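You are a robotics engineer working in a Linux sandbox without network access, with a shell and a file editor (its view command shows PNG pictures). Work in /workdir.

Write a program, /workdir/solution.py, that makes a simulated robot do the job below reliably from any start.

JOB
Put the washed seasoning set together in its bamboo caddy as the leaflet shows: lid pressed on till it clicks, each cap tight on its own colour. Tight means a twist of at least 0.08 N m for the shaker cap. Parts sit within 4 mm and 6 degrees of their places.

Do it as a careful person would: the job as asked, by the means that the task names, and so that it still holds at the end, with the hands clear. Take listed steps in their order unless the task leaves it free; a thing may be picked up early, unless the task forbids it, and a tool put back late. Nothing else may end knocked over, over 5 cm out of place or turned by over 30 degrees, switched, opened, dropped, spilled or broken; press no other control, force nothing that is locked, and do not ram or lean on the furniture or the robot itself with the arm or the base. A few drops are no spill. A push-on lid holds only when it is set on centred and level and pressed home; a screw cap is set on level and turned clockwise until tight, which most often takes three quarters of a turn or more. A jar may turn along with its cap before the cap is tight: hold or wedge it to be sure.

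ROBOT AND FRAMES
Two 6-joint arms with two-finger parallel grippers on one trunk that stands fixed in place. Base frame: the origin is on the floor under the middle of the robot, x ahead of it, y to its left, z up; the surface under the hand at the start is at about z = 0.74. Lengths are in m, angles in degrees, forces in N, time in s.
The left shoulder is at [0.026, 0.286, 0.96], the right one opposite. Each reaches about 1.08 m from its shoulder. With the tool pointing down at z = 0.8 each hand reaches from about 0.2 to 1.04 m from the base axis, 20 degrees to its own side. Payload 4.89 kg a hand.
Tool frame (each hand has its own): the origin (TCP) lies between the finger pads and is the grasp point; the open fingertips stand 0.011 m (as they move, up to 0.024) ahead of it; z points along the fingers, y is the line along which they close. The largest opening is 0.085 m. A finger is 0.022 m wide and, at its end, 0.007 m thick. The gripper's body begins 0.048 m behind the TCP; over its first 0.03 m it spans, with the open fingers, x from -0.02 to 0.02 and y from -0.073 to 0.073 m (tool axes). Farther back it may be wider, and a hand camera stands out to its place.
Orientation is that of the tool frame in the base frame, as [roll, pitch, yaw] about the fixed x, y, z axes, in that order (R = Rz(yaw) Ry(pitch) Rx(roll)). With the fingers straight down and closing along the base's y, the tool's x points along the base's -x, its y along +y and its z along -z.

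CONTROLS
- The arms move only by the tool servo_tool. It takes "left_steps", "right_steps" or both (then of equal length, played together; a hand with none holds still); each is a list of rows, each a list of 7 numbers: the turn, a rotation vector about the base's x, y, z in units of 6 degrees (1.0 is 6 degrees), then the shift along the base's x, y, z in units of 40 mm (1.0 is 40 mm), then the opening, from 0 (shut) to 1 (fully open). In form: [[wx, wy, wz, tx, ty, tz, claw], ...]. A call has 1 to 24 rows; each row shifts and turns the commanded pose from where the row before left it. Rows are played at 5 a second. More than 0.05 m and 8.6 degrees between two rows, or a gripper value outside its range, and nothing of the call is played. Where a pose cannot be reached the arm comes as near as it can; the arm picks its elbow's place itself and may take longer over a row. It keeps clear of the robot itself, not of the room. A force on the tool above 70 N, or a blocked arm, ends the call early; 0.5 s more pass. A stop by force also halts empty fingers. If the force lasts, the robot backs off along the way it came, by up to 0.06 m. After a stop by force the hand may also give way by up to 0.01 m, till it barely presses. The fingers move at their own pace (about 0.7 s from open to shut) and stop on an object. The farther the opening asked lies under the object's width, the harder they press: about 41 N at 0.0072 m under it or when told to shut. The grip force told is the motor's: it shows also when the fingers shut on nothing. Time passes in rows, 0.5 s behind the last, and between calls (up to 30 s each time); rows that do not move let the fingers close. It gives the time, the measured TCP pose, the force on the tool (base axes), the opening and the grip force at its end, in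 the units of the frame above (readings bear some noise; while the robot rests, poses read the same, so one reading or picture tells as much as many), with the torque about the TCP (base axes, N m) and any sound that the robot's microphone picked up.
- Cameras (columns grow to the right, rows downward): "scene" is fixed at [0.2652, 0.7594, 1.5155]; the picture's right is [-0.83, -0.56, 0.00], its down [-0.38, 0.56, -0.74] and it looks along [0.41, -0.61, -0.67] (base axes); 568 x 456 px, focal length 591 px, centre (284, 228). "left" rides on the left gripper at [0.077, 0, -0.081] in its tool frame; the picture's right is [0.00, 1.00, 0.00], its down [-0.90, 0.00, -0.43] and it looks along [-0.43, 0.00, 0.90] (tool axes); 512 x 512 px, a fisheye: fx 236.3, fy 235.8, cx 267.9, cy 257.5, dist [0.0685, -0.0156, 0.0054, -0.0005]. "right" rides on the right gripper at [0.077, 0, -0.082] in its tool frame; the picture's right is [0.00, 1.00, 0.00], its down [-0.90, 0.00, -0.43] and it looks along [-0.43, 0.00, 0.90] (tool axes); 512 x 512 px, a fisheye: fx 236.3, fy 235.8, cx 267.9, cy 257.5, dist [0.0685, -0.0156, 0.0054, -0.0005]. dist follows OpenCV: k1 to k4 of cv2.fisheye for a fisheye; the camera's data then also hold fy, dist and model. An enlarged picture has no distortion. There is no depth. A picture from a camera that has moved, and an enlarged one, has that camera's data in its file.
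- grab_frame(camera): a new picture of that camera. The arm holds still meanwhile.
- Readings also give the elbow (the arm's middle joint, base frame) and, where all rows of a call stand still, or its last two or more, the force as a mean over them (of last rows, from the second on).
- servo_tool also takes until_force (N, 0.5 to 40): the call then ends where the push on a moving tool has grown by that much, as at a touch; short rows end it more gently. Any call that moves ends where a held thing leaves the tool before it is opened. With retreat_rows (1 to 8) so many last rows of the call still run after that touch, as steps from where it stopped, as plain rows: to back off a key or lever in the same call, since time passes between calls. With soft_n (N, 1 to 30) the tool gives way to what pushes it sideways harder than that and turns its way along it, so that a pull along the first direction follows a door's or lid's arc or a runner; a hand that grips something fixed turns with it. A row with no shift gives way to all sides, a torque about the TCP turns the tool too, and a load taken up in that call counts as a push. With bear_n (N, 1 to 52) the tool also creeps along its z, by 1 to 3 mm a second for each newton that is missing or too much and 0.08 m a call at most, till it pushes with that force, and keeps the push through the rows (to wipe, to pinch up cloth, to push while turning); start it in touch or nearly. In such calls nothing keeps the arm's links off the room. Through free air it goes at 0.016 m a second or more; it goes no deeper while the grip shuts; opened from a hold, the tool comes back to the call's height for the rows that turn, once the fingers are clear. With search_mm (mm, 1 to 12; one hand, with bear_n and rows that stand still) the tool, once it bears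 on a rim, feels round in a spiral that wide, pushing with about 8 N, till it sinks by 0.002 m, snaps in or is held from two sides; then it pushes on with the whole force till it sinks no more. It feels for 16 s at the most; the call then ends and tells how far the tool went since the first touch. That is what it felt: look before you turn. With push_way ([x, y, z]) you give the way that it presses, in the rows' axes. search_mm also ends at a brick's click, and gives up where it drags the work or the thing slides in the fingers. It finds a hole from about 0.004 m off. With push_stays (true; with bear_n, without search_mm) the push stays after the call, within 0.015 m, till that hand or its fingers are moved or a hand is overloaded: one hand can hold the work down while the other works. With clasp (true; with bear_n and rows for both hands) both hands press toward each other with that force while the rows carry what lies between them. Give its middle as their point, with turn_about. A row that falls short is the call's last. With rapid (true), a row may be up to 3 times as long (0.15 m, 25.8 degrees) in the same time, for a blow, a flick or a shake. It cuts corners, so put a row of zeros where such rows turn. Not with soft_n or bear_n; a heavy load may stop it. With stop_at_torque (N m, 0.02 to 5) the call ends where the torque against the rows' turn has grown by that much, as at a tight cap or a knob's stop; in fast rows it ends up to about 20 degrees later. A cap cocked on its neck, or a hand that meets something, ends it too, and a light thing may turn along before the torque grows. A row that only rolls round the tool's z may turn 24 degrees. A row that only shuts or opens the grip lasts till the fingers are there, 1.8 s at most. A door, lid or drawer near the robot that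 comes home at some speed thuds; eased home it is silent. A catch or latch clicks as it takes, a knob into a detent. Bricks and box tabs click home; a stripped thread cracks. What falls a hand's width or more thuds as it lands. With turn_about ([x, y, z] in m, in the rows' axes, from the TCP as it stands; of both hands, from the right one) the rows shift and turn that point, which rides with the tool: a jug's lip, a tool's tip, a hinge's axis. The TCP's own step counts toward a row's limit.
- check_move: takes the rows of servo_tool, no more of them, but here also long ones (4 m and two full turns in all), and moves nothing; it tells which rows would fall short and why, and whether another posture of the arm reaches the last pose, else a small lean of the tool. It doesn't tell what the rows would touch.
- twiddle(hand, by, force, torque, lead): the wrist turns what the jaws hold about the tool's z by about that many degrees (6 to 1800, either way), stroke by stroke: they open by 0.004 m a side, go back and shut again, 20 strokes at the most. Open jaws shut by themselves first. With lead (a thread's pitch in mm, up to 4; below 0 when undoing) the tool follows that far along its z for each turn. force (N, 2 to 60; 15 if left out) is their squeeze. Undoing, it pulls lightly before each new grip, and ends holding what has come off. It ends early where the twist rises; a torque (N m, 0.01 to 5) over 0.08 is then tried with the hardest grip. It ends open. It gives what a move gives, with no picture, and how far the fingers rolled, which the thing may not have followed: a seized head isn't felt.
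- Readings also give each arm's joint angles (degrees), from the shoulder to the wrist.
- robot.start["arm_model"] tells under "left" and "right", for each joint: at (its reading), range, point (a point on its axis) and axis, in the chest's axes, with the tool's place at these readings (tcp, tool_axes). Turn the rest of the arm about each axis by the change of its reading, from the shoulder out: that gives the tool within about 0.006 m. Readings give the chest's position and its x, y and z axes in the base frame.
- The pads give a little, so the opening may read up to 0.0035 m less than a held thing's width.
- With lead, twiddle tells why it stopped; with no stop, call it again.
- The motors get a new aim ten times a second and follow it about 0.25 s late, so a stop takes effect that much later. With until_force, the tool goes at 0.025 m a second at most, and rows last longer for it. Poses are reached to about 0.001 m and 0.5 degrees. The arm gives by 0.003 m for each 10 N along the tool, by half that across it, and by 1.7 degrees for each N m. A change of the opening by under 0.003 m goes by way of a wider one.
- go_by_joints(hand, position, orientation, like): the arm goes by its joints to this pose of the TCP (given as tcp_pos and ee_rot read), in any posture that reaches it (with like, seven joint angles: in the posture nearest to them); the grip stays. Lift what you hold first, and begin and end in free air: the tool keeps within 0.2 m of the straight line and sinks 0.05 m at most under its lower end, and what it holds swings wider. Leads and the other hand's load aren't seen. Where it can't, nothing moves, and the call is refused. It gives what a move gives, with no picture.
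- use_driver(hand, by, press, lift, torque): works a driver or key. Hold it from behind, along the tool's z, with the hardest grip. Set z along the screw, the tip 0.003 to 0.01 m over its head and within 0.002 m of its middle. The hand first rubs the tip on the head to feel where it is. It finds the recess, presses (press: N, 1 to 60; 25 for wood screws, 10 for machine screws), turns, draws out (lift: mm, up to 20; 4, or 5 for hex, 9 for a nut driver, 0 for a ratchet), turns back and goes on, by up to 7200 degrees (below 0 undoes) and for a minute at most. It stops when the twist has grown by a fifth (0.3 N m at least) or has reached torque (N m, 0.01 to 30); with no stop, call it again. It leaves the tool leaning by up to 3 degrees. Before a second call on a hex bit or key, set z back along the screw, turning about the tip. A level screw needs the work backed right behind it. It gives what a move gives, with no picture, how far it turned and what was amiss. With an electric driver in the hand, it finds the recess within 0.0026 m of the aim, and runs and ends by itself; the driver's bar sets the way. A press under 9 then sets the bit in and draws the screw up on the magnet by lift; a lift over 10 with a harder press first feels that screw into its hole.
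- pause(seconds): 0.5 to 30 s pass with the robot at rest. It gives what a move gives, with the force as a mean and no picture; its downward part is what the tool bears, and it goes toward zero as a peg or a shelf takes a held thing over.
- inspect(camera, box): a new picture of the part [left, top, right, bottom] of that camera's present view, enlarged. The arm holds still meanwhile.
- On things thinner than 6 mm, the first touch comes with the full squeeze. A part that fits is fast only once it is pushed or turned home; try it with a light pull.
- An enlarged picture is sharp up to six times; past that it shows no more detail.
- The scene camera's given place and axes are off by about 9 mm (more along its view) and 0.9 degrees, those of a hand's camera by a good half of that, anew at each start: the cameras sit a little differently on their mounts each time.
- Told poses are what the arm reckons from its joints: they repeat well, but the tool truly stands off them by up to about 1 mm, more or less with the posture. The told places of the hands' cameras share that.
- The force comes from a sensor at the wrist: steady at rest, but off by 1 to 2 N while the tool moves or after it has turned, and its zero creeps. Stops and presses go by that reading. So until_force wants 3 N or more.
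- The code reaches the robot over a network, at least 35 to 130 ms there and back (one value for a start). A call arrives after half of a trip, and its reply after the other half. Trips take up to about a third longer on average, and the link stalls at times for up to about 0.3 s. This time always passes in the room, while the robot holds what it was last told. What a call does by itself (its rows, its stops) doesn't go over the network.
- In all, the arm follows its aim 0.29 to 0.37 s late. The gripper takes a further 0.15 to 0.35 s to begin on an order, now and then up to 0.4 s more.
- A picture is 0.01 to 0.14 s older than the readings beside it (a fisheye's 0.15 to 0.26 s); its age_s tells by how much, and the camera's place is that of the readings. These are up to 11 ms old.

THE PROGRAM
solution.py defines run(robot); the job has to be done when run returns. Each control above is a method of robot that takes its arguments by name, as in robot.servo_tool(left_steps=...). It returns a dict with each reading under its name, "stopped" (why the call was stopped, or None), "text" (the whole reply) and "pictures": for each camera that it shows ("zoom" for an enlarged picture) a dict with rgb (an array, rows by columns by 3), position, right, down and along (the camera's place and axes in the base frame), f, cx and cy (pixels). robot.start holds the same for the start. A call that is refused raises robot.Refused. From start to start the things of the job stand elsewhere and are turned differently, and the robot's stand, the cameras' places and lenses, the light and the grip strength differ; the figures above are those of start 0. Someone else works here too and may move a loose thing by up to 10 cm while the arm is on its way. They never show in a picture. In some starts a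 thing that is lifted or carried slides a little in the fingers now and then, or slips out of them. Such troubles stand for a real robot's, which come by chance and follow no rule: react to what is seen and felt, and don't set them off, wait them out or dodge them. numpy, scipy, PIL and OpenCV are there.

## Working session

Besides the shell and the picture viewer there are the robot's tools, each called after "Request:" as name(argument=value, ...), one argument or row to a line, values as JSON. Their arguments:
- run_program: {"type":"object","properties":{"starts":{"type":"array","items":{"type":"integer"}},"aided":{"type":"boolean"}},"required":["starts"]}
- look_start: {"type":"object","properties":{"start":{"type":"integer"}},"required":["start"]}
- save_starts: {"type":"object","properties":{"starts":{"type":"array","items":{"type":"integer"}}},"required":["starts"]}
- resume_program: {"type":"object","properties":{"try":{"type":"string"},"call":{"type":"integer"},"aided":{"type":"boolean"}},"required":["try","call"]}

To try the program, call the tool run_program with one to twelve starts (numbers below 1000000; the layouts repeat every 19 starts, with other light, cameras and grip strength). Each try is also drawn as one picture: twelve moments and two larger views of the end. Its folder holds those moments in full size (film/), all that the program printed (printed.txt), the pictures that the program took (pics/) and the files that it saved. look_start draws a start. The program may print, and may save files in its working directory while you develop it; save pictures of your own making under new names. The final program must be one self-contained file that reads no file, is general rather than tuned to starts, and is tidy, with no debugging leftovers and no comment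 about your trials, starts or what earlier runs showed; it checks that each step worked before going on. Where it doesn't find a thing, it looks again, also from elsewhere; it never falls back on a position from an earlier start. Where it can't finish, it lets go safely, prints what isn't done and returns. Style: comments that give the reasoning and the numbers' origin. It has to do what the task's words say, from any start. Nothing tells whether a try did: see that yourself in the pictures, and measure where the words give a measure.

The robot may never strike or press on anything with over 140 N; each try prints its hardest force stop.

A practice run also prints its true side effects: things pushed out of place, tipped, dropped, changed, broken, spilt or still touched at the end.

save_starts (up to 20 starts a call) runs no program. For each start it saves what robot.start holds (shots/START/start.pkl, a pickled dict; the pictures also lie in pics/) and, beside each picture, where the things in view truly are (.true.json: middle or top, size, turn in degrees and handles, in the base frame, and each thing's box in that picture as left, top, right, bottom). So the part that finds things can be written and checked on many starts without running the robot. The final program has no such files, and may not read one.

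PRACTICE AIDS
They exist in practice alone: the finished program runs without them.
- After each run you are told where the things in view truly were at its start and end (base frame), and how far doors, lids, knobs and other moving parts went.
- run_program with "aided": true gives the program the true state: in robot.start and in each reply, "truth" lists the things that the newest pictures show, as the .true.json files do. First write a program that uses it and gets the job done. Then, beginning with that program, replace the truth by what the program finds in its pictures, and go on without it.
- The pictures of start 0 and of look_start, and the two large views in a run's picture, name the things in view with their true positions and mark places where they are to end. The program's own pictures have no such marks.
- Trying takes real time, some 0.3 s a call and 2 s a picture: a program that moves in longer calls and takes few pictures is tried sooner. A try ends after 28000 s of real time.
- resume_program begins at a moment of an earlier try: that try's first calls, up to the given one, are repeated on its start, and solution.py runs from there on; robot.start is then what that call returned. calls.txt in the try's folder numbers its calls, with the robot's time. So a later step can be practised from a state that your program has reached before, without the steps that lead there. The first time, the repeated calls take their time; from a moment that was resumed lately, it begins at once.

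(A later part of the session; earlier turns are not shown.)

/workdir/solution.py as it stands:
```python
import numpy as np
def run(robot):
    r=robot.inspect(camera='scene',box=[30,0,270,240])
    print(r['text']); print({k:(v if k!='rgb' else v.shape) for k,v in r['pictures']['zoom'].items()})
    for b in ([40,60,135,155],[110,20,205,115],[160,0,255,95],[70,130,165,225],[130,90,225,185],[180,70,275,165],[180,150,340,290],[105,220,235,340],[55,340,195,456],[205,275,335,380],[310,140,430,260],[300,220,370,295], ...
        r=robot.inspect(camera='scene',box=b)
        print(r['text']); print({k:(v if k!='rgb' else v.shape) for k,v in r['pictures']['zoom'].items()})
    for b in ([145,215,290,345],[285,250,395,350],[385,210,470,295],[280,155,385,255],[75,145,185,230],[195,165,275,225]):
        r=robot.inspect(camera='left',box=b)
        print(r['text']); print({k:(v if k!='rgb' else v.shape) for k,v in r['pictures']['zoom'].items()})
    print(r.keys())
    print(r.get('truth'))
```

Request:
run_program(
  starts=[0],
  aided=true,
)

```text
start 0: the program ran to its end; ended at 2 s after 20 calls; force stops 0; side effects: none; picture: runs/003_start0/film.png
truly, at the start (base frame, m): clear tub middle [0.802, 0.28, 0.776], turned 180.0 degrees; dipper well middle [0.622, -0.039, 0.763], turned 126.0 degrees; corner cup middle [0.564, -0.121, 0.765], turned 146.0 degrees; corner cup middle [0.642, -0.469, 0.765], turned -57.0 degrees; corner cup middle [0.73, -0.144, 0.765], turned 11.0 degrees; corner cup middle [0.951, -0.285, 0.765], turned -19.0 degrees; little dipper middle [0.611, 0.061, 0.77], turned 145.0 degrees; seal frame middle [0.627, 0.257, 0.745], turned -92.0 degrees; chilli shaker middle [0.632, -0.359, 0.78], turned 163.0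 degrees; cumin shaker middle [0.761, -0.319, 0.78], turned 66.0 degrees; peppercorn shaker middle [0.684, -0.23, 0.78], turned -66.0 degrees; tub lid middle [0.719, 0.482, 0.756], turned -5.0 degrees; shaker cap middle [0.586, -0.21, 0.748], turned 61.0 degrees; shaker cap middle [0.603, 0.119, 0.748], turned 46.0 degrees; shaker cap middle [0.825, -0.202, 0.748], turned 31.0 degrees; bamboo caddy middle [0.79, 0.047, 0.752], turned -90.0 degrees
truly, at the end (base frame, m): clear tub middle [0.802, 0.28, 0.776], turned 180.0 degrees; dipper well middle [0.622, -0.039, 0.763], turned 126.0 degrees; corner cup middle [0.564, -0.121, 0.765], turned 146.0 degrees; corner cup middle [0.642, -0.469, 0.765], turned -57.0 degrees; corner cup middle [0.73, -0.144, 0.765], turned 11.0 degrees; corner cup middle [0.951, -0.285, 0.765], turned -19.0 degrees; little dipper middle [0.611, 0.061, 0.77], turned 145.0 degrees; seal frame middle [0.627, 0.257, 0.745], turned -92.0 degrees; chilli shaker middle [0.632, -0.359, 0.78], turned 163.0 degrees; cumin shaker middle [0.761, -0.319, 0.78], turned 66.0 degrees; peppercorn shaker middle [0.684, -0.23, 0.78], turned -66.0 degrees; tub lid middle [0.719, 0.482, 0.756], turned -5.0 degrees; shaker cap middle [0.586, -0.21, 0.748], turned 61.0 degrees; shaker cap middle [0.603, 0.119, 0.748], turned 46.0 degrees; shaker cap middle [0.825, -0.202, 0.748], turned 31.0 degrees; bamboo caddy middle [0.79, 0.047, 0.752], turned -90.0 degrees
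 4.294e-01]), 'along': array([ 0.4294,  0.0015, -0.9031]), 'f': 1415.3, 'cx': 467.6, 'cy': 651.4, 'age_s': 0.234, 'rgb': (512, 512, 3)}
dict_keys(['stopped', 'text', '5.99 times; it has an f, cx and cy of its own', 'truth', 'pictures'])
[{'name': 'clear tub', 'centre': [0.802, 0.28, 0.776], 'size': [0.14, 0.14, 0.072], 'yaw': 180.0, 'tilt': 0, 'foot_top_z': [0.74, 0.812]}, {'name': 'dipper well', 'centre': [0.622, -0.039, 0.763], 'size': [0.029, 0.029, 0.046], 'yaw': 126.0, 'tilt': 0, 'foot_top_z': [0.74, 0.786]}, {'name': 'corner cup', 'centre': [0.564, -0.121, 0.765], 'size': [0.065, 0.065, 0.05], 'yaw': 146.0, 'tilt': 0, 'foot_top_z': [0.74, 0.79]}, {'name': 'corner cup', 'centre': [0.642, -0.469, 0.765], 'size': [0.065, 0.065, 0.05], 'yaw': -57.0, 'tilt': 0, 'foot_top_z': [0.74, 0.79]}, {'name': 'corner cup', 'centre': [0.73, -0.144, 0.765], 'size': [0.065, 0.065, 0.05], 'yaw': 11.0, 'tilt': 0, 'foot_top_z': [0.74, 0.79]}, {'name': 'corner cup', 'centre': [0.951, -0.285, 0.765], 'size': [0.065, 0.065, 0.05], 'yaw': -19.0, 'tilt': 0, 'foot_top_z': [0.74, 0.79]}, {'name': 'little dipper', 'centre': [0.611, 0.061, 0.77], 'size': [0.02, 0.02, 0.06], 'yaw': 145.0, 'tilt': 0, 'foot_top_z': [0.74, 0.8]}, {'name': 'seal frame', 'centre': [0.627, 0.257, 0.745], 'size': [0.144, 0.144, 0.01], 'yaw': -92.0, 'tilt': 0, 'foot_top_z': [0.74, 0.75]}, {'name': 'chilli shaker', 'centre': [0.632, -0.359, 0.78], 'size': [0.042, 0.042, 0.081], 'yaw': 163.0, 'tilt': 0, 'foot_top_z': [0.74, 0.821]}, {'name': 'cumin shaker', 'centre': [0.761, -0.319, 0.78], 'size': [0.042, 0.042, 0.081], 'yaw': 66.0, 'tilt': 0, 'foot_top_z': [0.74, 0.821]}, {'name': 'peppercorn shaker', 'centre': [0.684, -0.23, 0.78], 'size': [0.042, 0.042, 0.081], 'yaw': -66.0, 'tilt': 0, 'foot_top_z': [0.74, 0.821]}, {'name':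 'tub lid', 'centre': [0.719, 0.482, 0.756], 'size': [0.14, 0.14, 0.033], 'yaw': -5.0, 'tilt': 0, 'foot_top_z': [0.74, 0.773]}, {'name': 'shaker cap', 'centre': [0.586, -0.21, 0.748], 'size': [0.037, 0.037, 0.017], 'yaw': 61.0, 'tilt': 0, 'foot_top_z': [0.74, 0.757]}, {'name': 'shaker cap', 'centre': [0.603, 0.119, 0.748], 'size': [0.037, 0.037, 0.017], 'yaw': 46.0, 'tilt': 0, 'foot_top_z': [0.74, 0.757]}, {'name': 'shaker cap', 'centre': [0.825, -0.202, 0.748], 'size': [0.037, 0.037, 0.017], 'yaw': 31.0, 'tilt': 0, 'foot_top_z': [0.74, 0.757]}, {'name': 'bamboo caddy', 'centre': [0.79, 0.047, 0.752], 'size': [0.239, 0.196, 0.024], 'yaw': -90.0, 'tilt': 0, 'foot_top_z': [0.74, 0.764]}]
```

```bash
cd /workdir; ls -R runs/003_start0; head -c 1500 runs/003_start0/printed.txt; cat runs/003_start0/calls.txt | head
```

```text
runs/003_start0:
calls.txt
film
film.png
pics
printed.txt
solution.py

runs/003_start0/film:
00_0s.png
01_0s.png
02_0s.png
03_0s.png
04_0s.png
05_0s.png
06_2s.png
07_2s.png
08_2s.png
09_2s.png
10_2s.png
11_2s.png

runs/003_start0/pics:
000_left.json
000_left.png
000_right.json
000_right.png
000_scene.json
000_scene.png
001_zoom.json
001_zoom.png
002_zoom.json
002_zoom.png
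003_zoom.json
003_zoom.png
004_zoom.json
004_zoom.png
005_zoom.json
005_zoom.png
006_zoom.json
006_zoom.png
007_zoom.json
007_zoom.png
008_zoom.json
008_zoom.png
009_zoom.json
009_zoom.png
010_zoom.json
010_zoom.png
011_zoom.json
011_zoom.png
012_zoom.json
012_zoom.png
013_zoom.json
013_zoom.png
014_zoom.json
014_zoom.png
015_zoom.json
015_zoom.png
016_zoom.json
016_zoom.png
017_zoom.json
017_zoom.png
018_zoom.json
018_zoom.png
019_zoom.json
019_zoom.png
020_zoom.json
020_zoom.png
1.90 times; it has an f, cx and cy of its own
{'position': array([0.2652, 0.7594, 1.5155]), 'right': array([-0.8298, -0.558 ,  0.    ]), 'down': array([-0.3765,  0.56  , -0.738 ]), 'along': array([ 0.4118, -0.6124, -0.6748]), 'f': 1123.8, 'cx': 538.6, 'cy': 433.2, 'age_s': 0.085, 'rgb': (456, 568, 3)}
4.80 times; it has an f, cx and cy of its own
{'position': array([0.2652, 0.7594, 1.5155]), 'right': array([-0.8298, -0.558 ,  0.    ]), 'down': array([-0.3765,  0.56  , -0.738 ]), 'along': array([ 0.4118, -0.6124, -0.6748]), 'f': 2839.0, 'cx': 1227.2, 'cy': 806.4, 'age_s': 0.108, 'rgb': (456, 568, 3)}
4.80 times; it has an f, cx and cy of its own
{'position': array([0.2652, 0.7594, 1.5155]), 'right': array([-0.8298, -0.558 ,  0.    ]), 'down': array([-0.3765,  0.56  , -0.738 ]), 'along': array([ 0.4118, -0.6124, -0.6748]), 'f': 2839.0, 'cx': 891.2, 'cy': 998.4, 'age_s': 0.064, 'rgb': (456, 568, 3)}
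4.80 times; it has an f, cx and cy of its own
{'position': array([0.2652, 0.7594, 1.5155]), 'right': array([-0.8298, -0.558 ,  0.    ]), 'down': array([-0.3765,  0.56  , -0.738 ]), 'along': array([ 0.4118, -0.6124, -0.6748]), 'f': 2839.0, 'cx': 651.2, 'cy': 1094.4, 'age_s': 0.087, 'rgb': (456, 568, 3)}
4.80 times; it has an f, cx and cy of its own
{'position': array([0.2652, 0.7594, 1.5155]), 'right': array([-0.8298, -0.558 ,  0.    ]), 'down': array([-0.3765,  0.56  , -0.738 ]), 'along': array([ 0.4118, -0.6124, -0.6748]), 'f': 2839.0, 'cx': 1083.2, 'cy': 470.4, 'age_s': 0.053, 'rgb1 0.1 s inspect
2 0.2 s inspect
3 0.3 s inspect
4 0.3 s inspect
5 0.5 s inspect
6 0.5 s inspect
7 0.6 s inspect
8 0.8 s inspect
9 0.8 s inspect
10 1.1 s inspect
```

View /workdir/runs/003_start0/film.png

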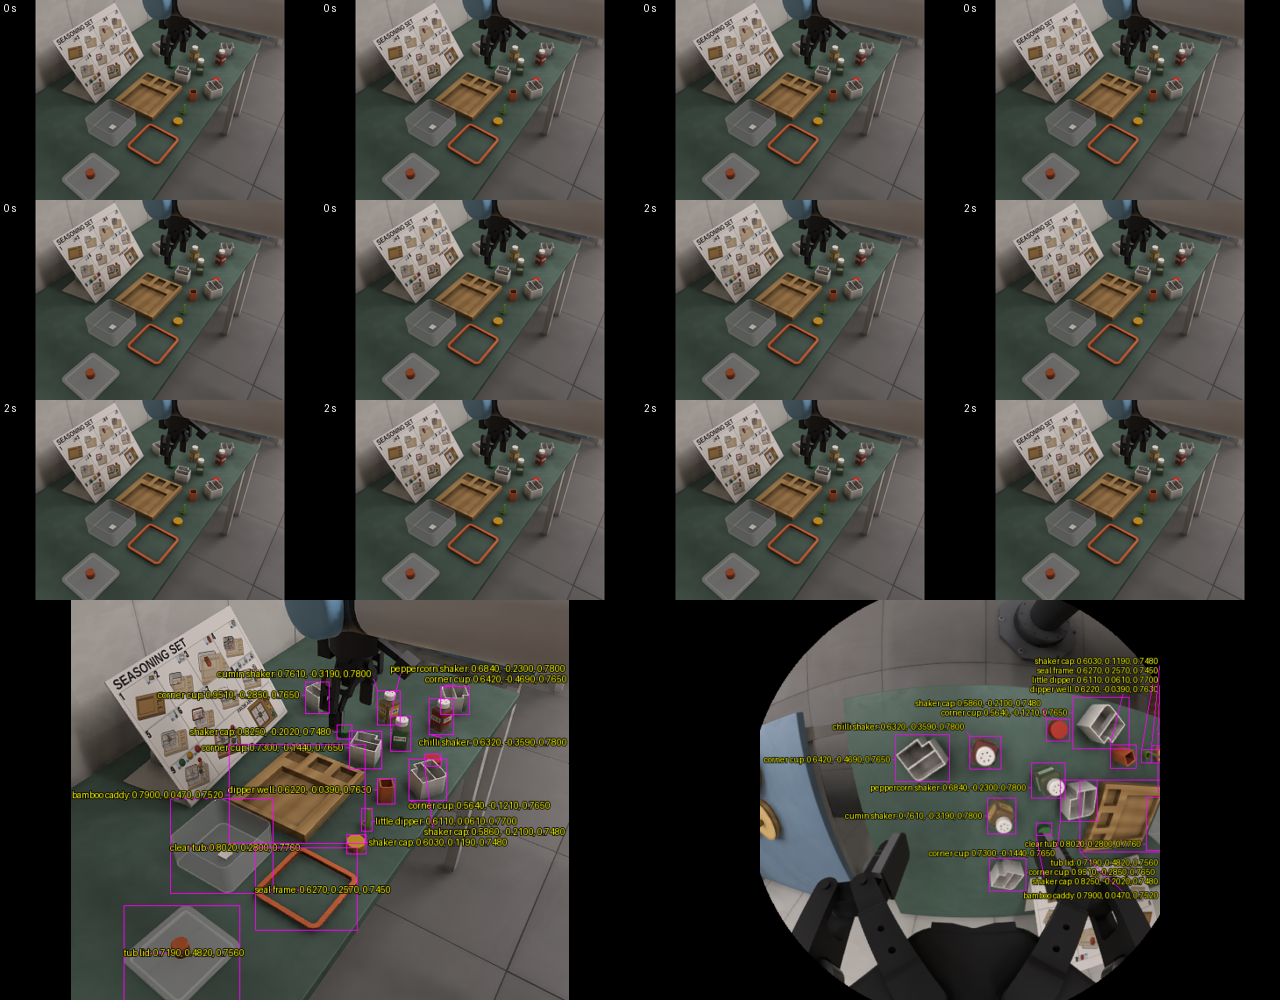

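```bash
cd /workdir; mkdir -p tools v; cat > tools/mont.py <<'EOF'
import sys
from PIL import Image, ImageDraw
def mont(files,out,cols=3,scale=1.0):
    ims=[Image.open(f).convert('RGB') for f in files]
    ims=[i.resize((int(i.width*scale),int(i.height*scale)),Image.LANCZOS) for i in ims]
    w=max(i.width for i in ims);h=max(i.height for i in ims)
    rows=(len(ims)+cols-1)//cols
    M=Image.new('RGB',(w*cols,h*rows))
    for k,i in enumerate(ims):
        ImageDraw.Draw(i).text((2,2),'/'.join(files[k].split('/')[-1:]),fill=(255,255,0))
        M.paste(i,((k%cols)*w,(k//cols)*h))
    M.save(out)
if __name__=='__main__':
    mont(sys.argv[4:],sys.argv[1],int(sys.argv[2]),float(sys.argv[3]))
EOF
P=runs/003_start0/pics; python3 tools/mont.py v/a.png 3 1 $P/00[2-7]_zoom.png;  python3 tools/mont.py v/b.png 3 1 $P/00[89]_zoom.png $P/01[0-3]_zoom.png; python3 tools/mont.py v/c.png 3 1 $P/01[5-9]_zoom.png $P/020_zoom.png
```

```text
(no output)
```

View /workdir/v/a.png

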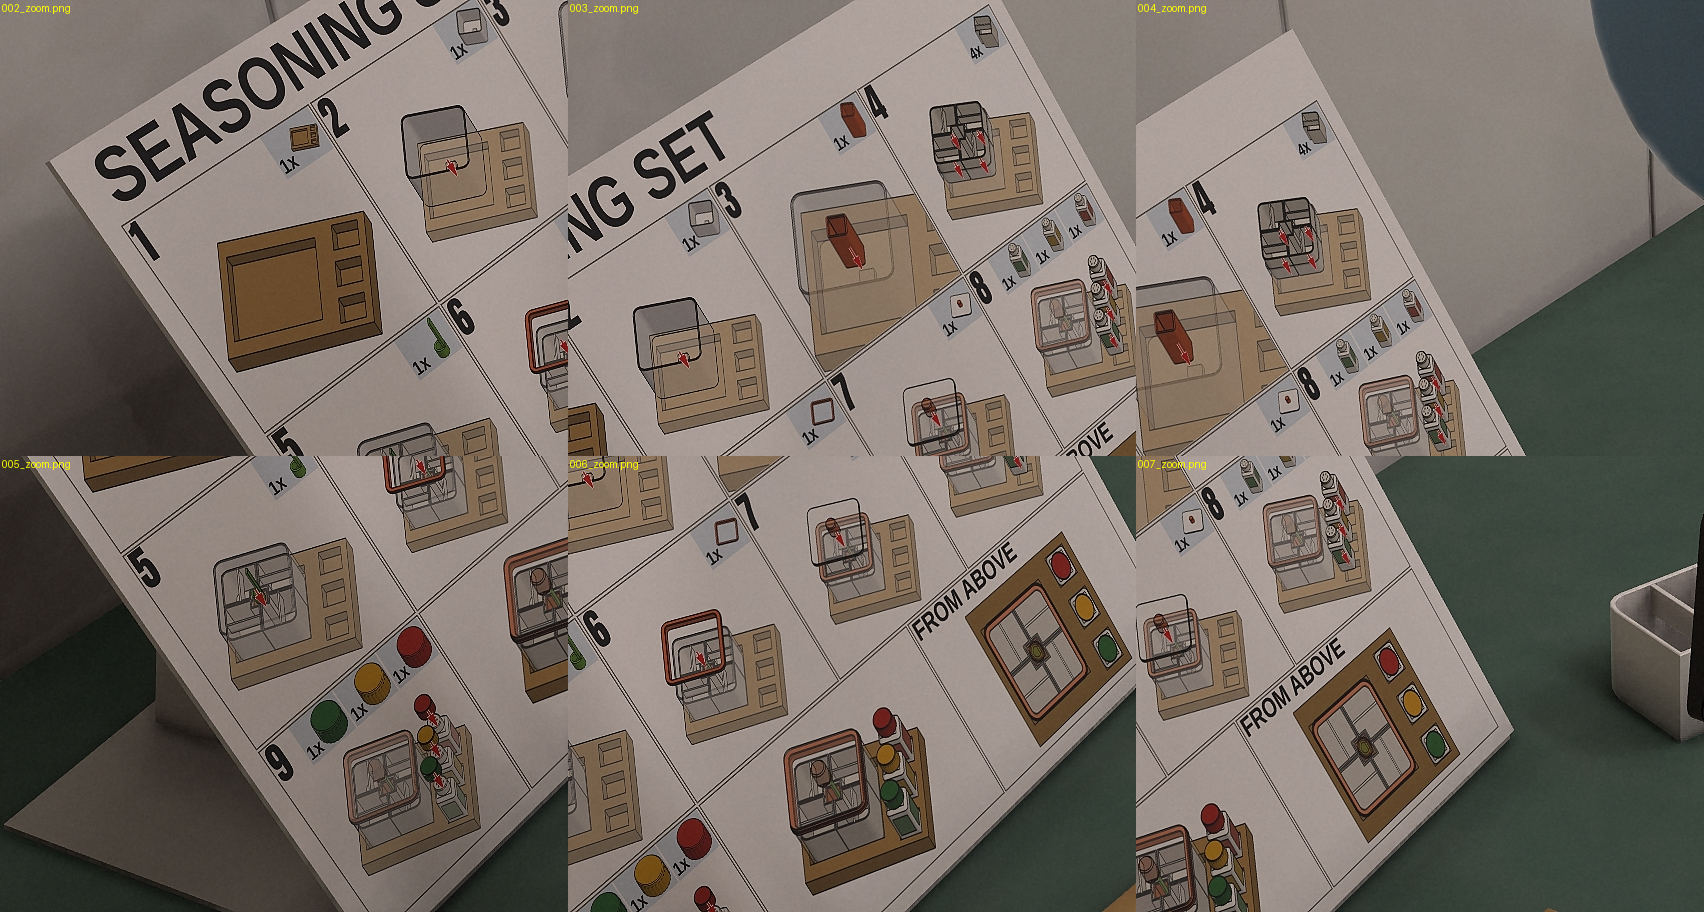

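View /workdir/v/b.png

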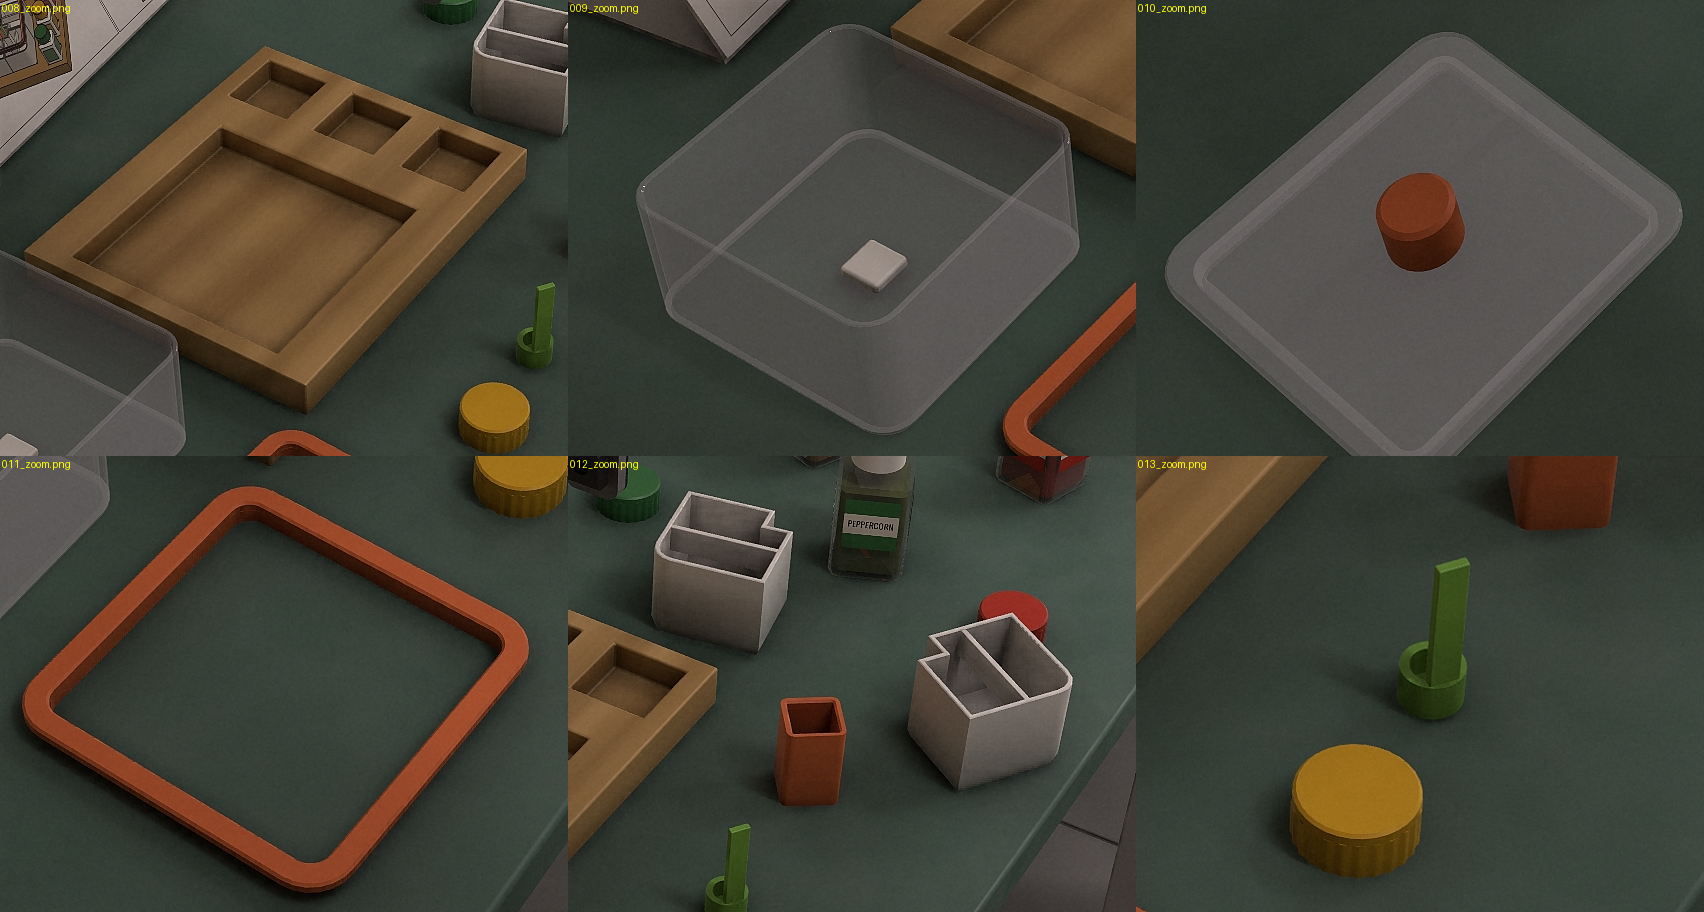

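View /workdir/v/c.png

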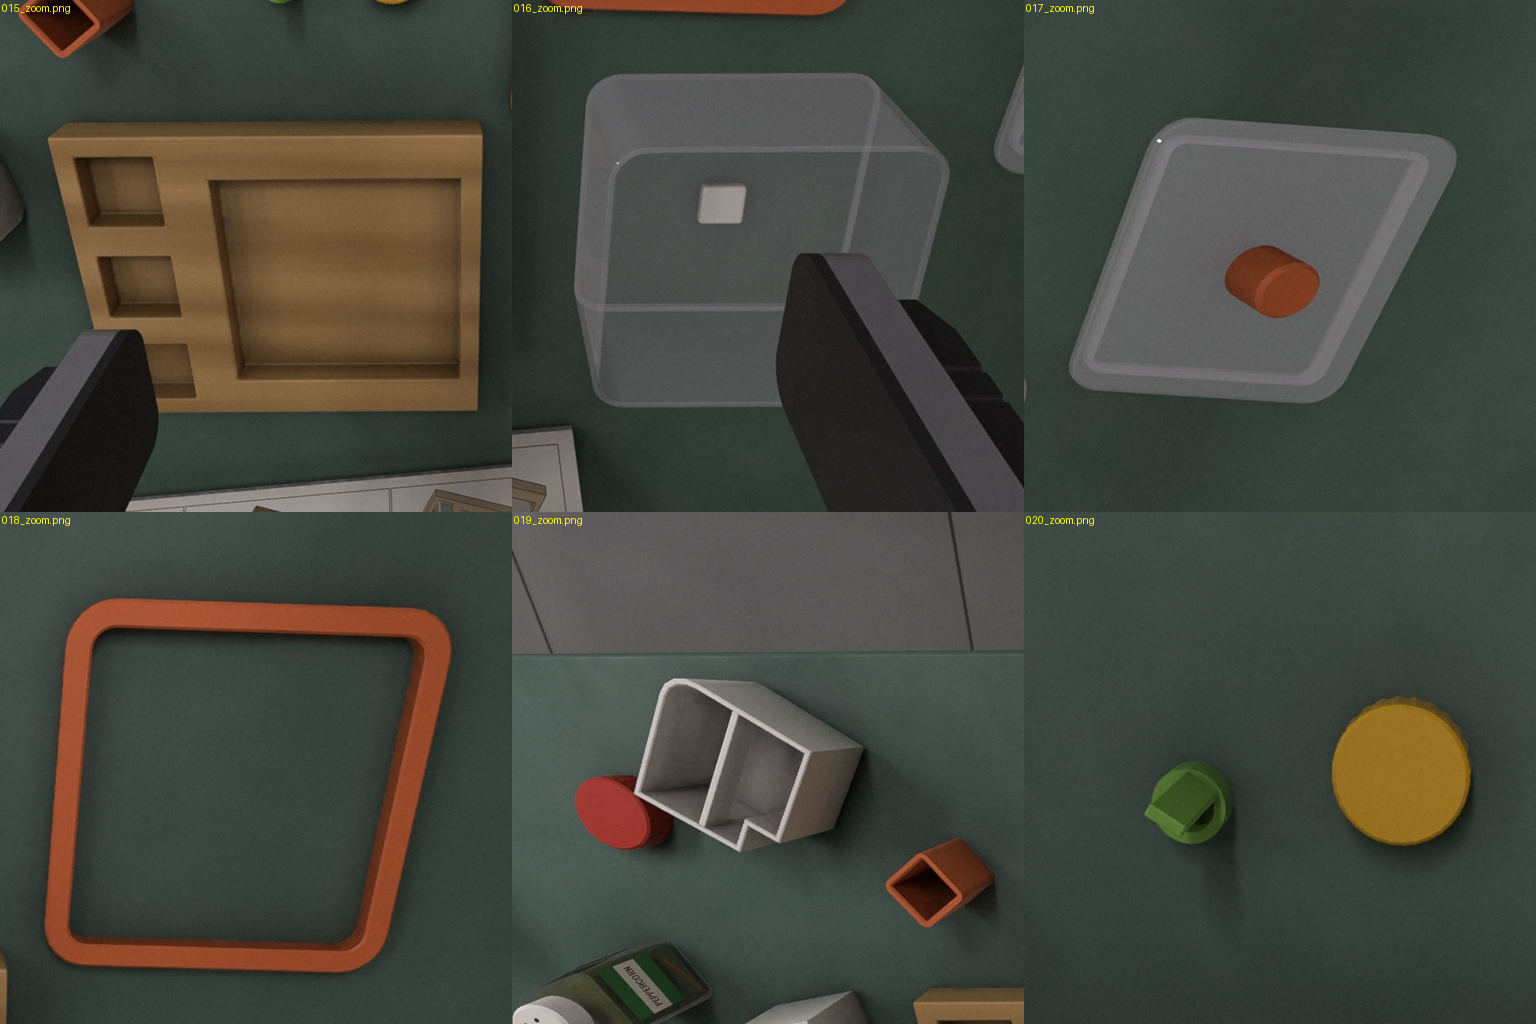

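```bash
cd /workdir; python3 - <<'EOF'
import pickle,numpy as np
from PIL import Image
import sys; sys.path.insert(0,'tools')
from mont import mont
import os
os.makedirs('v/s',exist_ok=True)
for s in range(19):
    d=pickle.load(open(f'shots/{s}/start.pkl','rb'))
    for c in ('scene','left','right'): Image.fromarray(d['pictures'][c]['rgb']).save(f'v/s/{c}{s}.png')
    p=d['pictures']['scene'];l=d['pictures']['left']
    print(s,p['position'],p['along'],p['f'],p['rgb'].shape,d['left_tcp_pos'],d['right_tcp_pos'],l['f'],l['cx'],l['cy'],d['chest position'])
mont([f'v/s/scene{s}.png' for s in range(19)],'v/a.png',5,0.7)
EOF
```

```text
0 [0.2652 0.7594 1.5155] [ 0.4118 -0.6124 -0.6748] 591.4 (456, 568, 3) [0.6128, 0.1415, 1.064] [0.649, -0.3818, 1.0205] 236.3 267.9 257.5 [0.0002, 0.0, 0.96]
1 [0.2553 0.7384 1.4214] [ 0.4999 -0.575  -0.6476] 541.0 (456, 568, 3) [0.6172, 0.2229, 1.0497] [0.6127, -0.2256, 1.0038] 236.3 267.9 257.5 [0.0, -0.0002, 0.9601]
2 [ 0.1729 -1.3451  1.9689] [ 0.3291  0.7003 -0.6335] 626.4 (456, 568, 3) [0.55, 0.1095, 0.9822] [0.5331, -0.3108, 1.0457] 236.3 267.9 257.5 [0.0, 0.0, 0.96]
3 [ 0.505  -0.8228  1.4102] [ 0.2809  0.7489 -0.6002] 507.4 (456, 568, 3) [0.5433, 0.1376, 1.026] [0.5153, -0.2197, 1.0837] 236.3 267.9 257.5 [-0.0001, -0.0001, 0.9599]
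4 [ 0.217  -0.8571  1.9152] [ 0.3717  0.4958 -0.7849] 626.4 (456, 568, 3) [0.5502, 0.1075, 1.0481] [0.5566, -0.3812, 0.9858] 236.3 267.9 257.5 [0.0001, -0.0, 0.96]
5 [ 0.4272 -0.6441  1.5307] [ 0.4225  0.5796 -0.6968] 499.5 (456, 568, 3) [0.6241, 0.2318, 0.9981] [0.517, -0.2154, 1.0631] 236.3 267.9 257.5 [0.0001, -0.0002, 0.9601]
6 [-0.2444 -1.3848  2.274 ] [ 0.4463  0.6474 -0.6178] 626.4 (456, 568, 3) [0.6847, 0.2939, 1.0058] [0.6629, -0.1764, 0.9901] 236.3 267.9 257.5 [0.0002, 0.0001, 0.9598]
7 [ 0.4669 -0.8589  1.457 ] [ 0.1782  0.7267 -0.6635] 470.3 (456, 568, 3) [0.5535, 0.0876, 1.0703] [0.5125, -0.4012, 1.0116] 236.3 267.9 257.5 [0.0, 0.0, 0.96]
8 [ 0.6252 -0.5285  1.7784] [ 0.1875  0.4586 -0.8687] 463.3 (456, 568, 3) [0.6108, 0.2775, 1.0174] [0.539, -0.3235, 1.027] 236.3 267.9 257.5 [-0.0001, -0.0001, 0.96]
9 [0.2988 0.726  1.4437] [ 0.4786 -0.6061 -0.6352] 458.9 (456, 568, 3) [0.5386, 0.1564, 1.044] [0.6658, -0.32, 1.0357] 236.3 267.9 257.5 [-0.0001, -0.0001, 0.9597]
10 [ 0.1095 -1.0096  2.1364] [ 0.3481  0.5982 -0.7218] 626.4 (456, 568, 3) [0.5516, 0.2468, 0.9972] [0.593, -0.2215, 1.0504] 236.3 267.9 257.5 [0.0001, 0.0, 0.96]
11 [0.0943 0.7742 1.4895] [ 0.5666 -0.5414 -0.6211] 472.3 (456, 568, 3) [0.6367, 0.1971, 1.0608] [0.6656, -0.3662, 1.0466] 236.3 267.9 257.5 [-0.0002, 0.0002, 0.9601]
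12 [ 0.4859 -0.7844  1.4489] [ 0.3208  0.6808 -0.6585] 459.7 (456, 568, 3) [0.5484, 0.1159, 1.0174] [0.4984, -0.3493, 1.0353] 236.3 267.9 257.5 [0.0001, 0.0001, 0.96]
13 [0.1672 0.7416 1.5333] [ 0.5249 -0.5565 -0.644 ] 503.2 (456, 568, 3) [0.5801, 0.1799, 1.0692] [0.6099, -0.2861, 1.0136] 236.3 267.9 257.5 [0.0, 0.0001, 0.9599]
14 [ 0.1979 -1.3255  1.8023] [ 0.2721  0.7689 -0.5786] 626.4 (456, 568, 3) [0.5119, 0.228, 1.0734] [0.6553, -0.274, 1.0703] 236.3 267.9 257.5 [0.0, 0.0001, 0.9599]
15 [ 0.495  -0.4878  1.7059] [ 0.2857  0.4388 -0.852 ] 444.1 (456, 568, 3) [0.6936, 0.2871, 0.9887] [0.6387, -0.2901, 1.0241] 236.3 267.9 257.5 [-0.0001, -0.0001, 0.96]
16 [0.3644 0.7343 1.5587] [ 0.4502 -0.5613 -0.6945] 466.7 (456, 568, 3) [0.5437, 0.1363, 1.0819] [0.6454, -0.3731, 0.9943] 236.3 267.9 257.5 [0.0, -0.0001, 0.96]
17 [ 0.0174 -1.2633  1.7478] [ 0.4135  0.7163 -0.5621] 626.4 (456, 568, 3) [0.6752, 0.2795, 1.031] [0.6706, -0.2793, 1.077] 236.3 267.9 257.5 [0.0, -0.0002, 0.9598]
18 [ 0.1508 -1.2751  1.8202] [ 0.3494  0.7576 -0.5513] 626.4 (456, 568, 3) [0.6117, 0.2464, 1.0103] [0.6247, -0.22, 1.0137] 236.3 267.9 257.5 [0.0, -0.0002, 0.9603]
```

View /workdir/v/a.png

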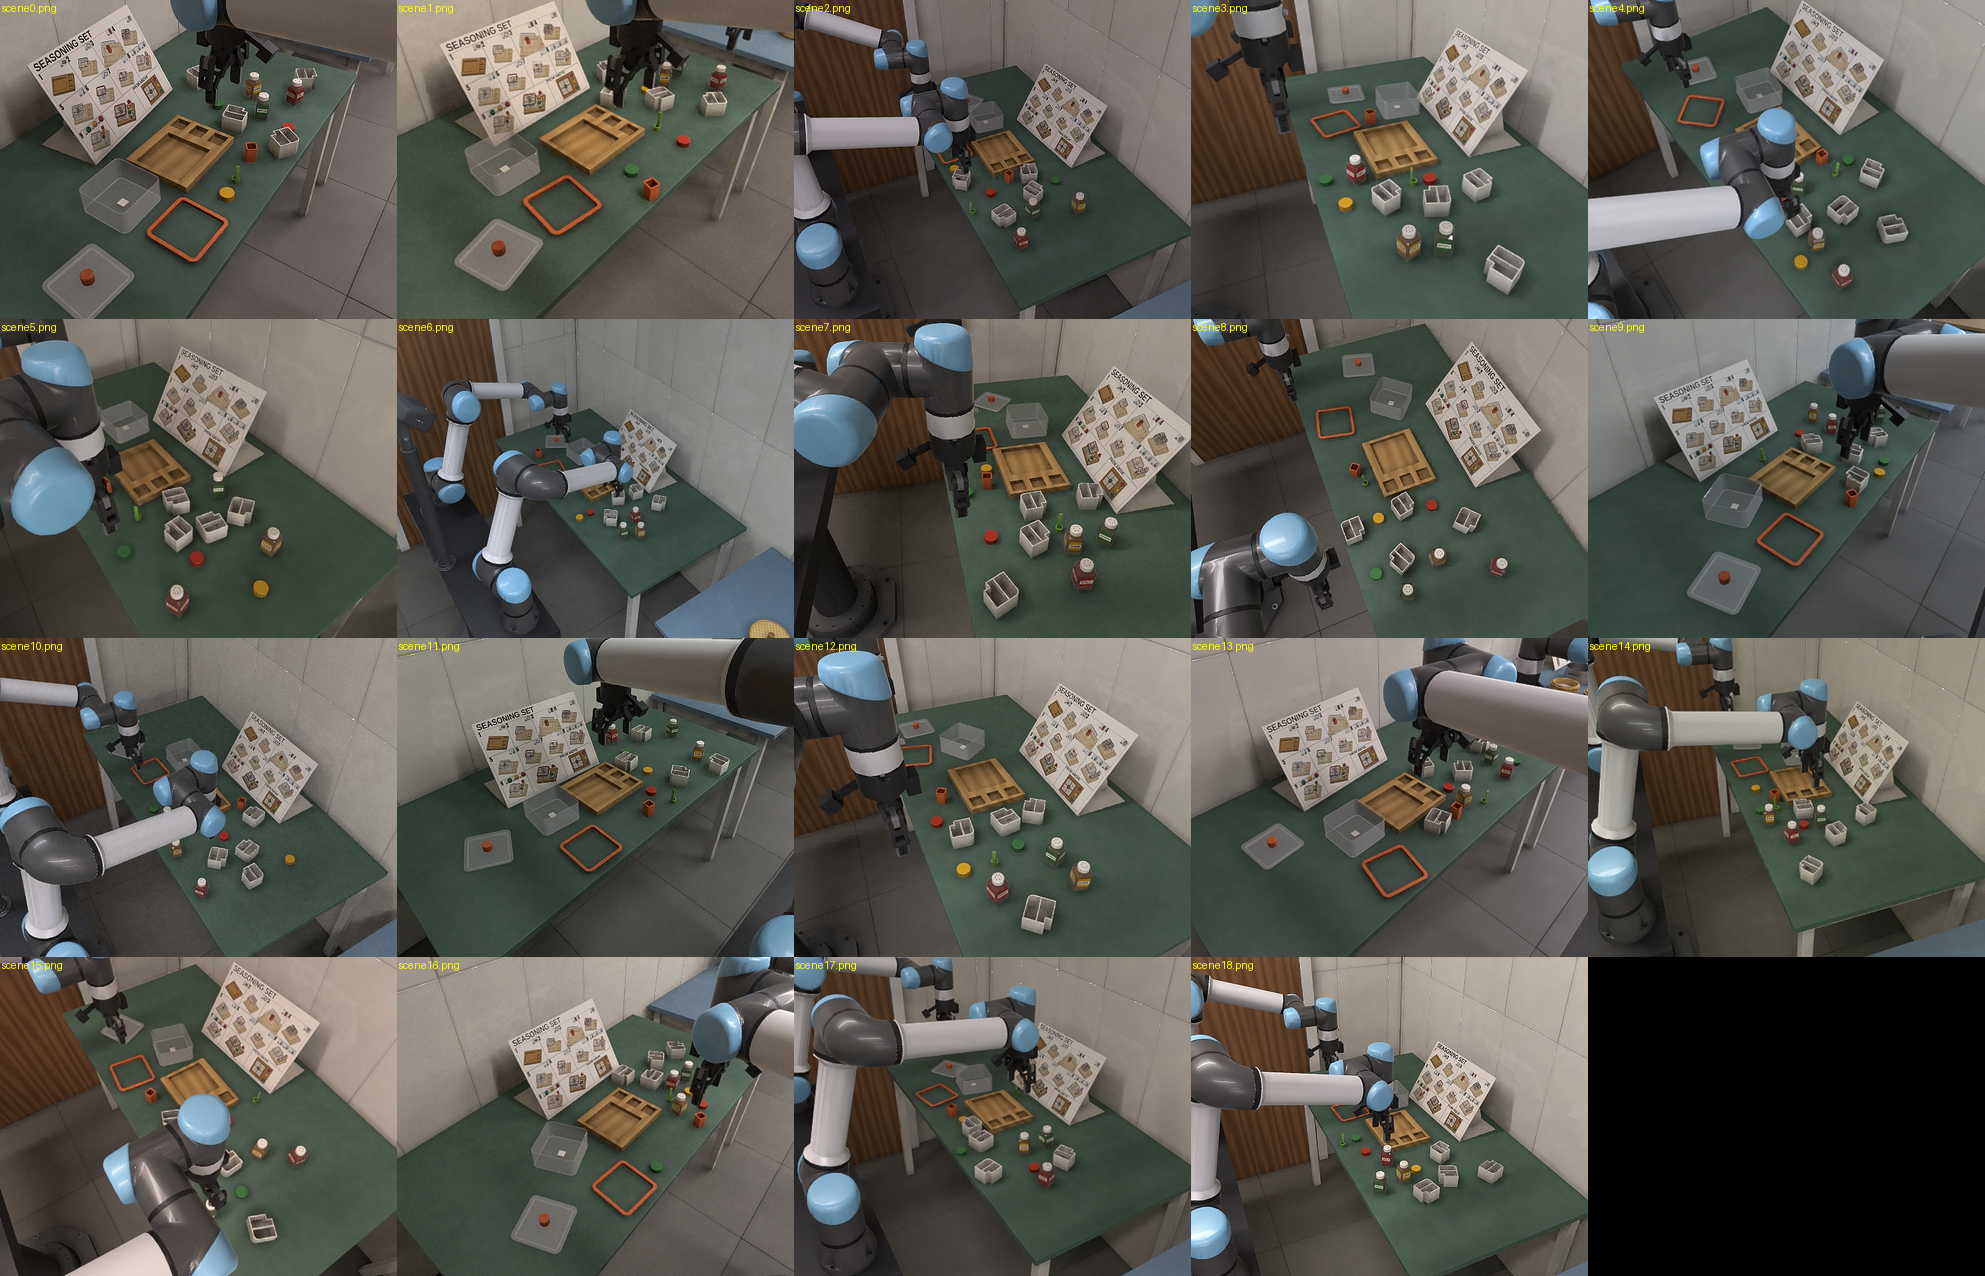

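```bash
cd /workdir; mkdir -p exp; cat > exp/base.py <<'EOF'
import numpy as np, pickle, time, cv2
from scipy.spatial.transform import Rotation as Rot
def rz(a): return Rot.from_euler('z',a,degrees=True).as_matrix()
def ry(a): return Rot.from_euler('y',a,degrees=True).as_matrix()
def rx(a): return Rot.from_euler('x',a,degrees=True).as_matrix()
DOWN=np.diag([-1.,1,-1])
def down(yaw): return rz(yaw)@DOWN
def tip(w):
    s=(w/2-0.0055)/0.0575
    return 0.011+0.0575*np.sqrt(1-s*s)-0.044
def project(p,X):
    X=np.atleast_2d(X)-p['position']
    x,y,z=X@p['right'],X@p['down'],X@p['along']
    if p.get('model')=='fisheye':
        r=np.hypot(x,y)+1e-12; t=np.arctan2(r,z); k=p['dist']
        td=t*(1+k[0]*t**2+k[1]*t**4+k[2]*t**6+k[3]*t**8)
        return np.c_[p['cx']+p['f']*td*x/r,p['cy']+p['fy']*td*y/r]
    return np.c_[p['cx']+p['f']*x/z,p['cy']+p['f']*y/z]
class X:
    def __init__(s,robot):
        s.r=robot; s.st=dict(robot.start); s.claw={h:min(1.,s.st[h+'_opening']/0.085) if s.st[h+'_grip_force']<3 else 0. for h in('left','right')}; s.log=[]
        s.mount={}
        for h in('left','right'):
            p=robot.start['pictures'][h] if h in robot.start.get('pictures',{}) else robot.grab_frame(camera=h)['pictures'][h]
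            P,R=s.pose(h)
            s.mount[h]=(R.T@(p['position']-P),R.T@np.c_[p['right'],p['down'],p['along']],{k:p[k] for k in('f','fy','cx','cy','dist','model')})
    def pose(s,h): return np.array(s.st[h+'_tcp_pos']),Rot.from_euler('xyz',s.st[h+'_ee_rot'],degrees=True).as_matrix()
    def upd(s,r):
        s.st.update({k:v for k,v in r.items() if k!='pictures'}); return r
    def move(s,h,pos=None,R=None,w=None,step=0.04,hold=0,**kw):
        P0,R0=s.pose(h)
        pos=P0 if pos is None else np.array(pos,float); R=R0 if R is None else R
        if w is not None: s.claw[h]=w/0.085
        rv=Rot.from_matrix(R@R0.T).as_rotvec(degrees=True); d=pos-P0
        n=int(max(1,np.ceil(np.linalg.norm(d)/step),np.ceil(np.linalg.norm(rv)/8)))
        rows=[[*map(float,rv/n/6),*map(float,d/n/0.04),float(s.claw[h])]]*n+[[0]*6+[float(s.claw[h])]]*hold
        for i in range(0,len(rows),24):
            r=s.upd(s.r.servo_tool(**{h+'_steps':rows[i:i+24]},**kw))
            if r['stopped']: print('STOP',r['stopped']); break
        return r
    def cam(s,h):
        P,R=s.pose(h); m=s.mount[h]; A=R@m[1]
        return dict(m[2],position=P+R@m[0],right=A[:,0],down=A[:,1],along=A[:,2])
    def rec(s,h,r,key,tag):
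        p=r['pictures'][key]; p={k:p[k] for k in p.keys()}
        p['rgb']=np.array(p['rgb'])
        s.log.append(dict(tag=tag,hand=h,pic=p,st={k:v for k,v in s.st.items() if k not in('pictures','arm_model')},truth=r.get('truth'),text=r['text']))
    def grab(s,h,tag=''):
        s.rec(h,s.r.grab_frame(camera=h),h,tag)
    def zoom(s,h,c,rad,tag=''):
        cam=s.cam(h) if h!='scene' else s.r.start['pictures']['scene']
        uv=project(cam,np.array(c,float))[0]; px=cam['f']*np.arctan(rad/np.linalg.norm(np.array(c)-cam['position']))
        H,W=(456,568) if h=='scene' else (512,512)
        box=[max(0,uv[0]-px),max(0,uv[1]-px),min(W,uv[0]+px),min(H,uv[1]+px)]
        s.rec(h,s.r.inspect(camera=h,box=[int(round(b)) for b in box]),'zoom',tag); s.log[-1]['box']=box
    def aim(s,h,c,dist,yaw,tilt,off=0):
        # camera at dist from c, looking 'tilt' degrees off vertical; off: degrees by which the target lies above the optical axis
        R=rz(yaw)@ry(-(tilt-25.5+off))@DOWN
        d=rz(yaw)@ry(-tilt)@np.array([0,0,-1.])
        return s.move(h,np.array(c)-d*dist-R@s.mount[h][0],R)
    def save(s,name='log.pkl'): pickle.dump(s.log,open(name,'wb'))
EOF
cat > exp/e1.py <<'EOF'
def run(robot):
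    x=X(robot)
    t=time.time()
    r=x.move('right',[0.55,-0.5,1.05],down(0)); print(r['text'],list(r.keys()),list(r['pictures'].keys()),type(r['pictures']),time.time()-t)
    C=np.array([1.05,0.03,0.86])
    r=x.aim('left',C,0.42,0,55,off=8); print(r['text'])
    x.grab('left','leaflet'); print(x.log[-1]['text'])
    x.zoom('left',C,0.22,'leaflet'); print(x.log[-1]['text'],x.log[-1]['box'],{k:v for k,v in x.log[-1]['pic'].items() if k!='rgb'})
    up=np.array([0.5,0,0.866])
    for v in (0.075,-0.01,-0.095):
        for u in (0.135,0.045,-0.045,-0.135):
            x.zoom('left',C+up*v+np.array([0,u,0]),0.07,'leaflet')
    r=x.move('left',[0.75,0.05,0.98],down(0)); print(r['text'])
    for i in range(3):
        r=x.move('left',[0.75,0.05,0.98],down(0)); print(r['left_tcp_pos'],r['left_ee_rot'],r['t'])
    r=robot.pause(seconds=1); print(r['text'])
    r=robot.check_move(left_steps=[[0,0,0,20,0,0,1]]); print(r)
    x.save()
EOF
cat exp/base.py exp/e1.py > solution.py
```

```text
(no output)
```

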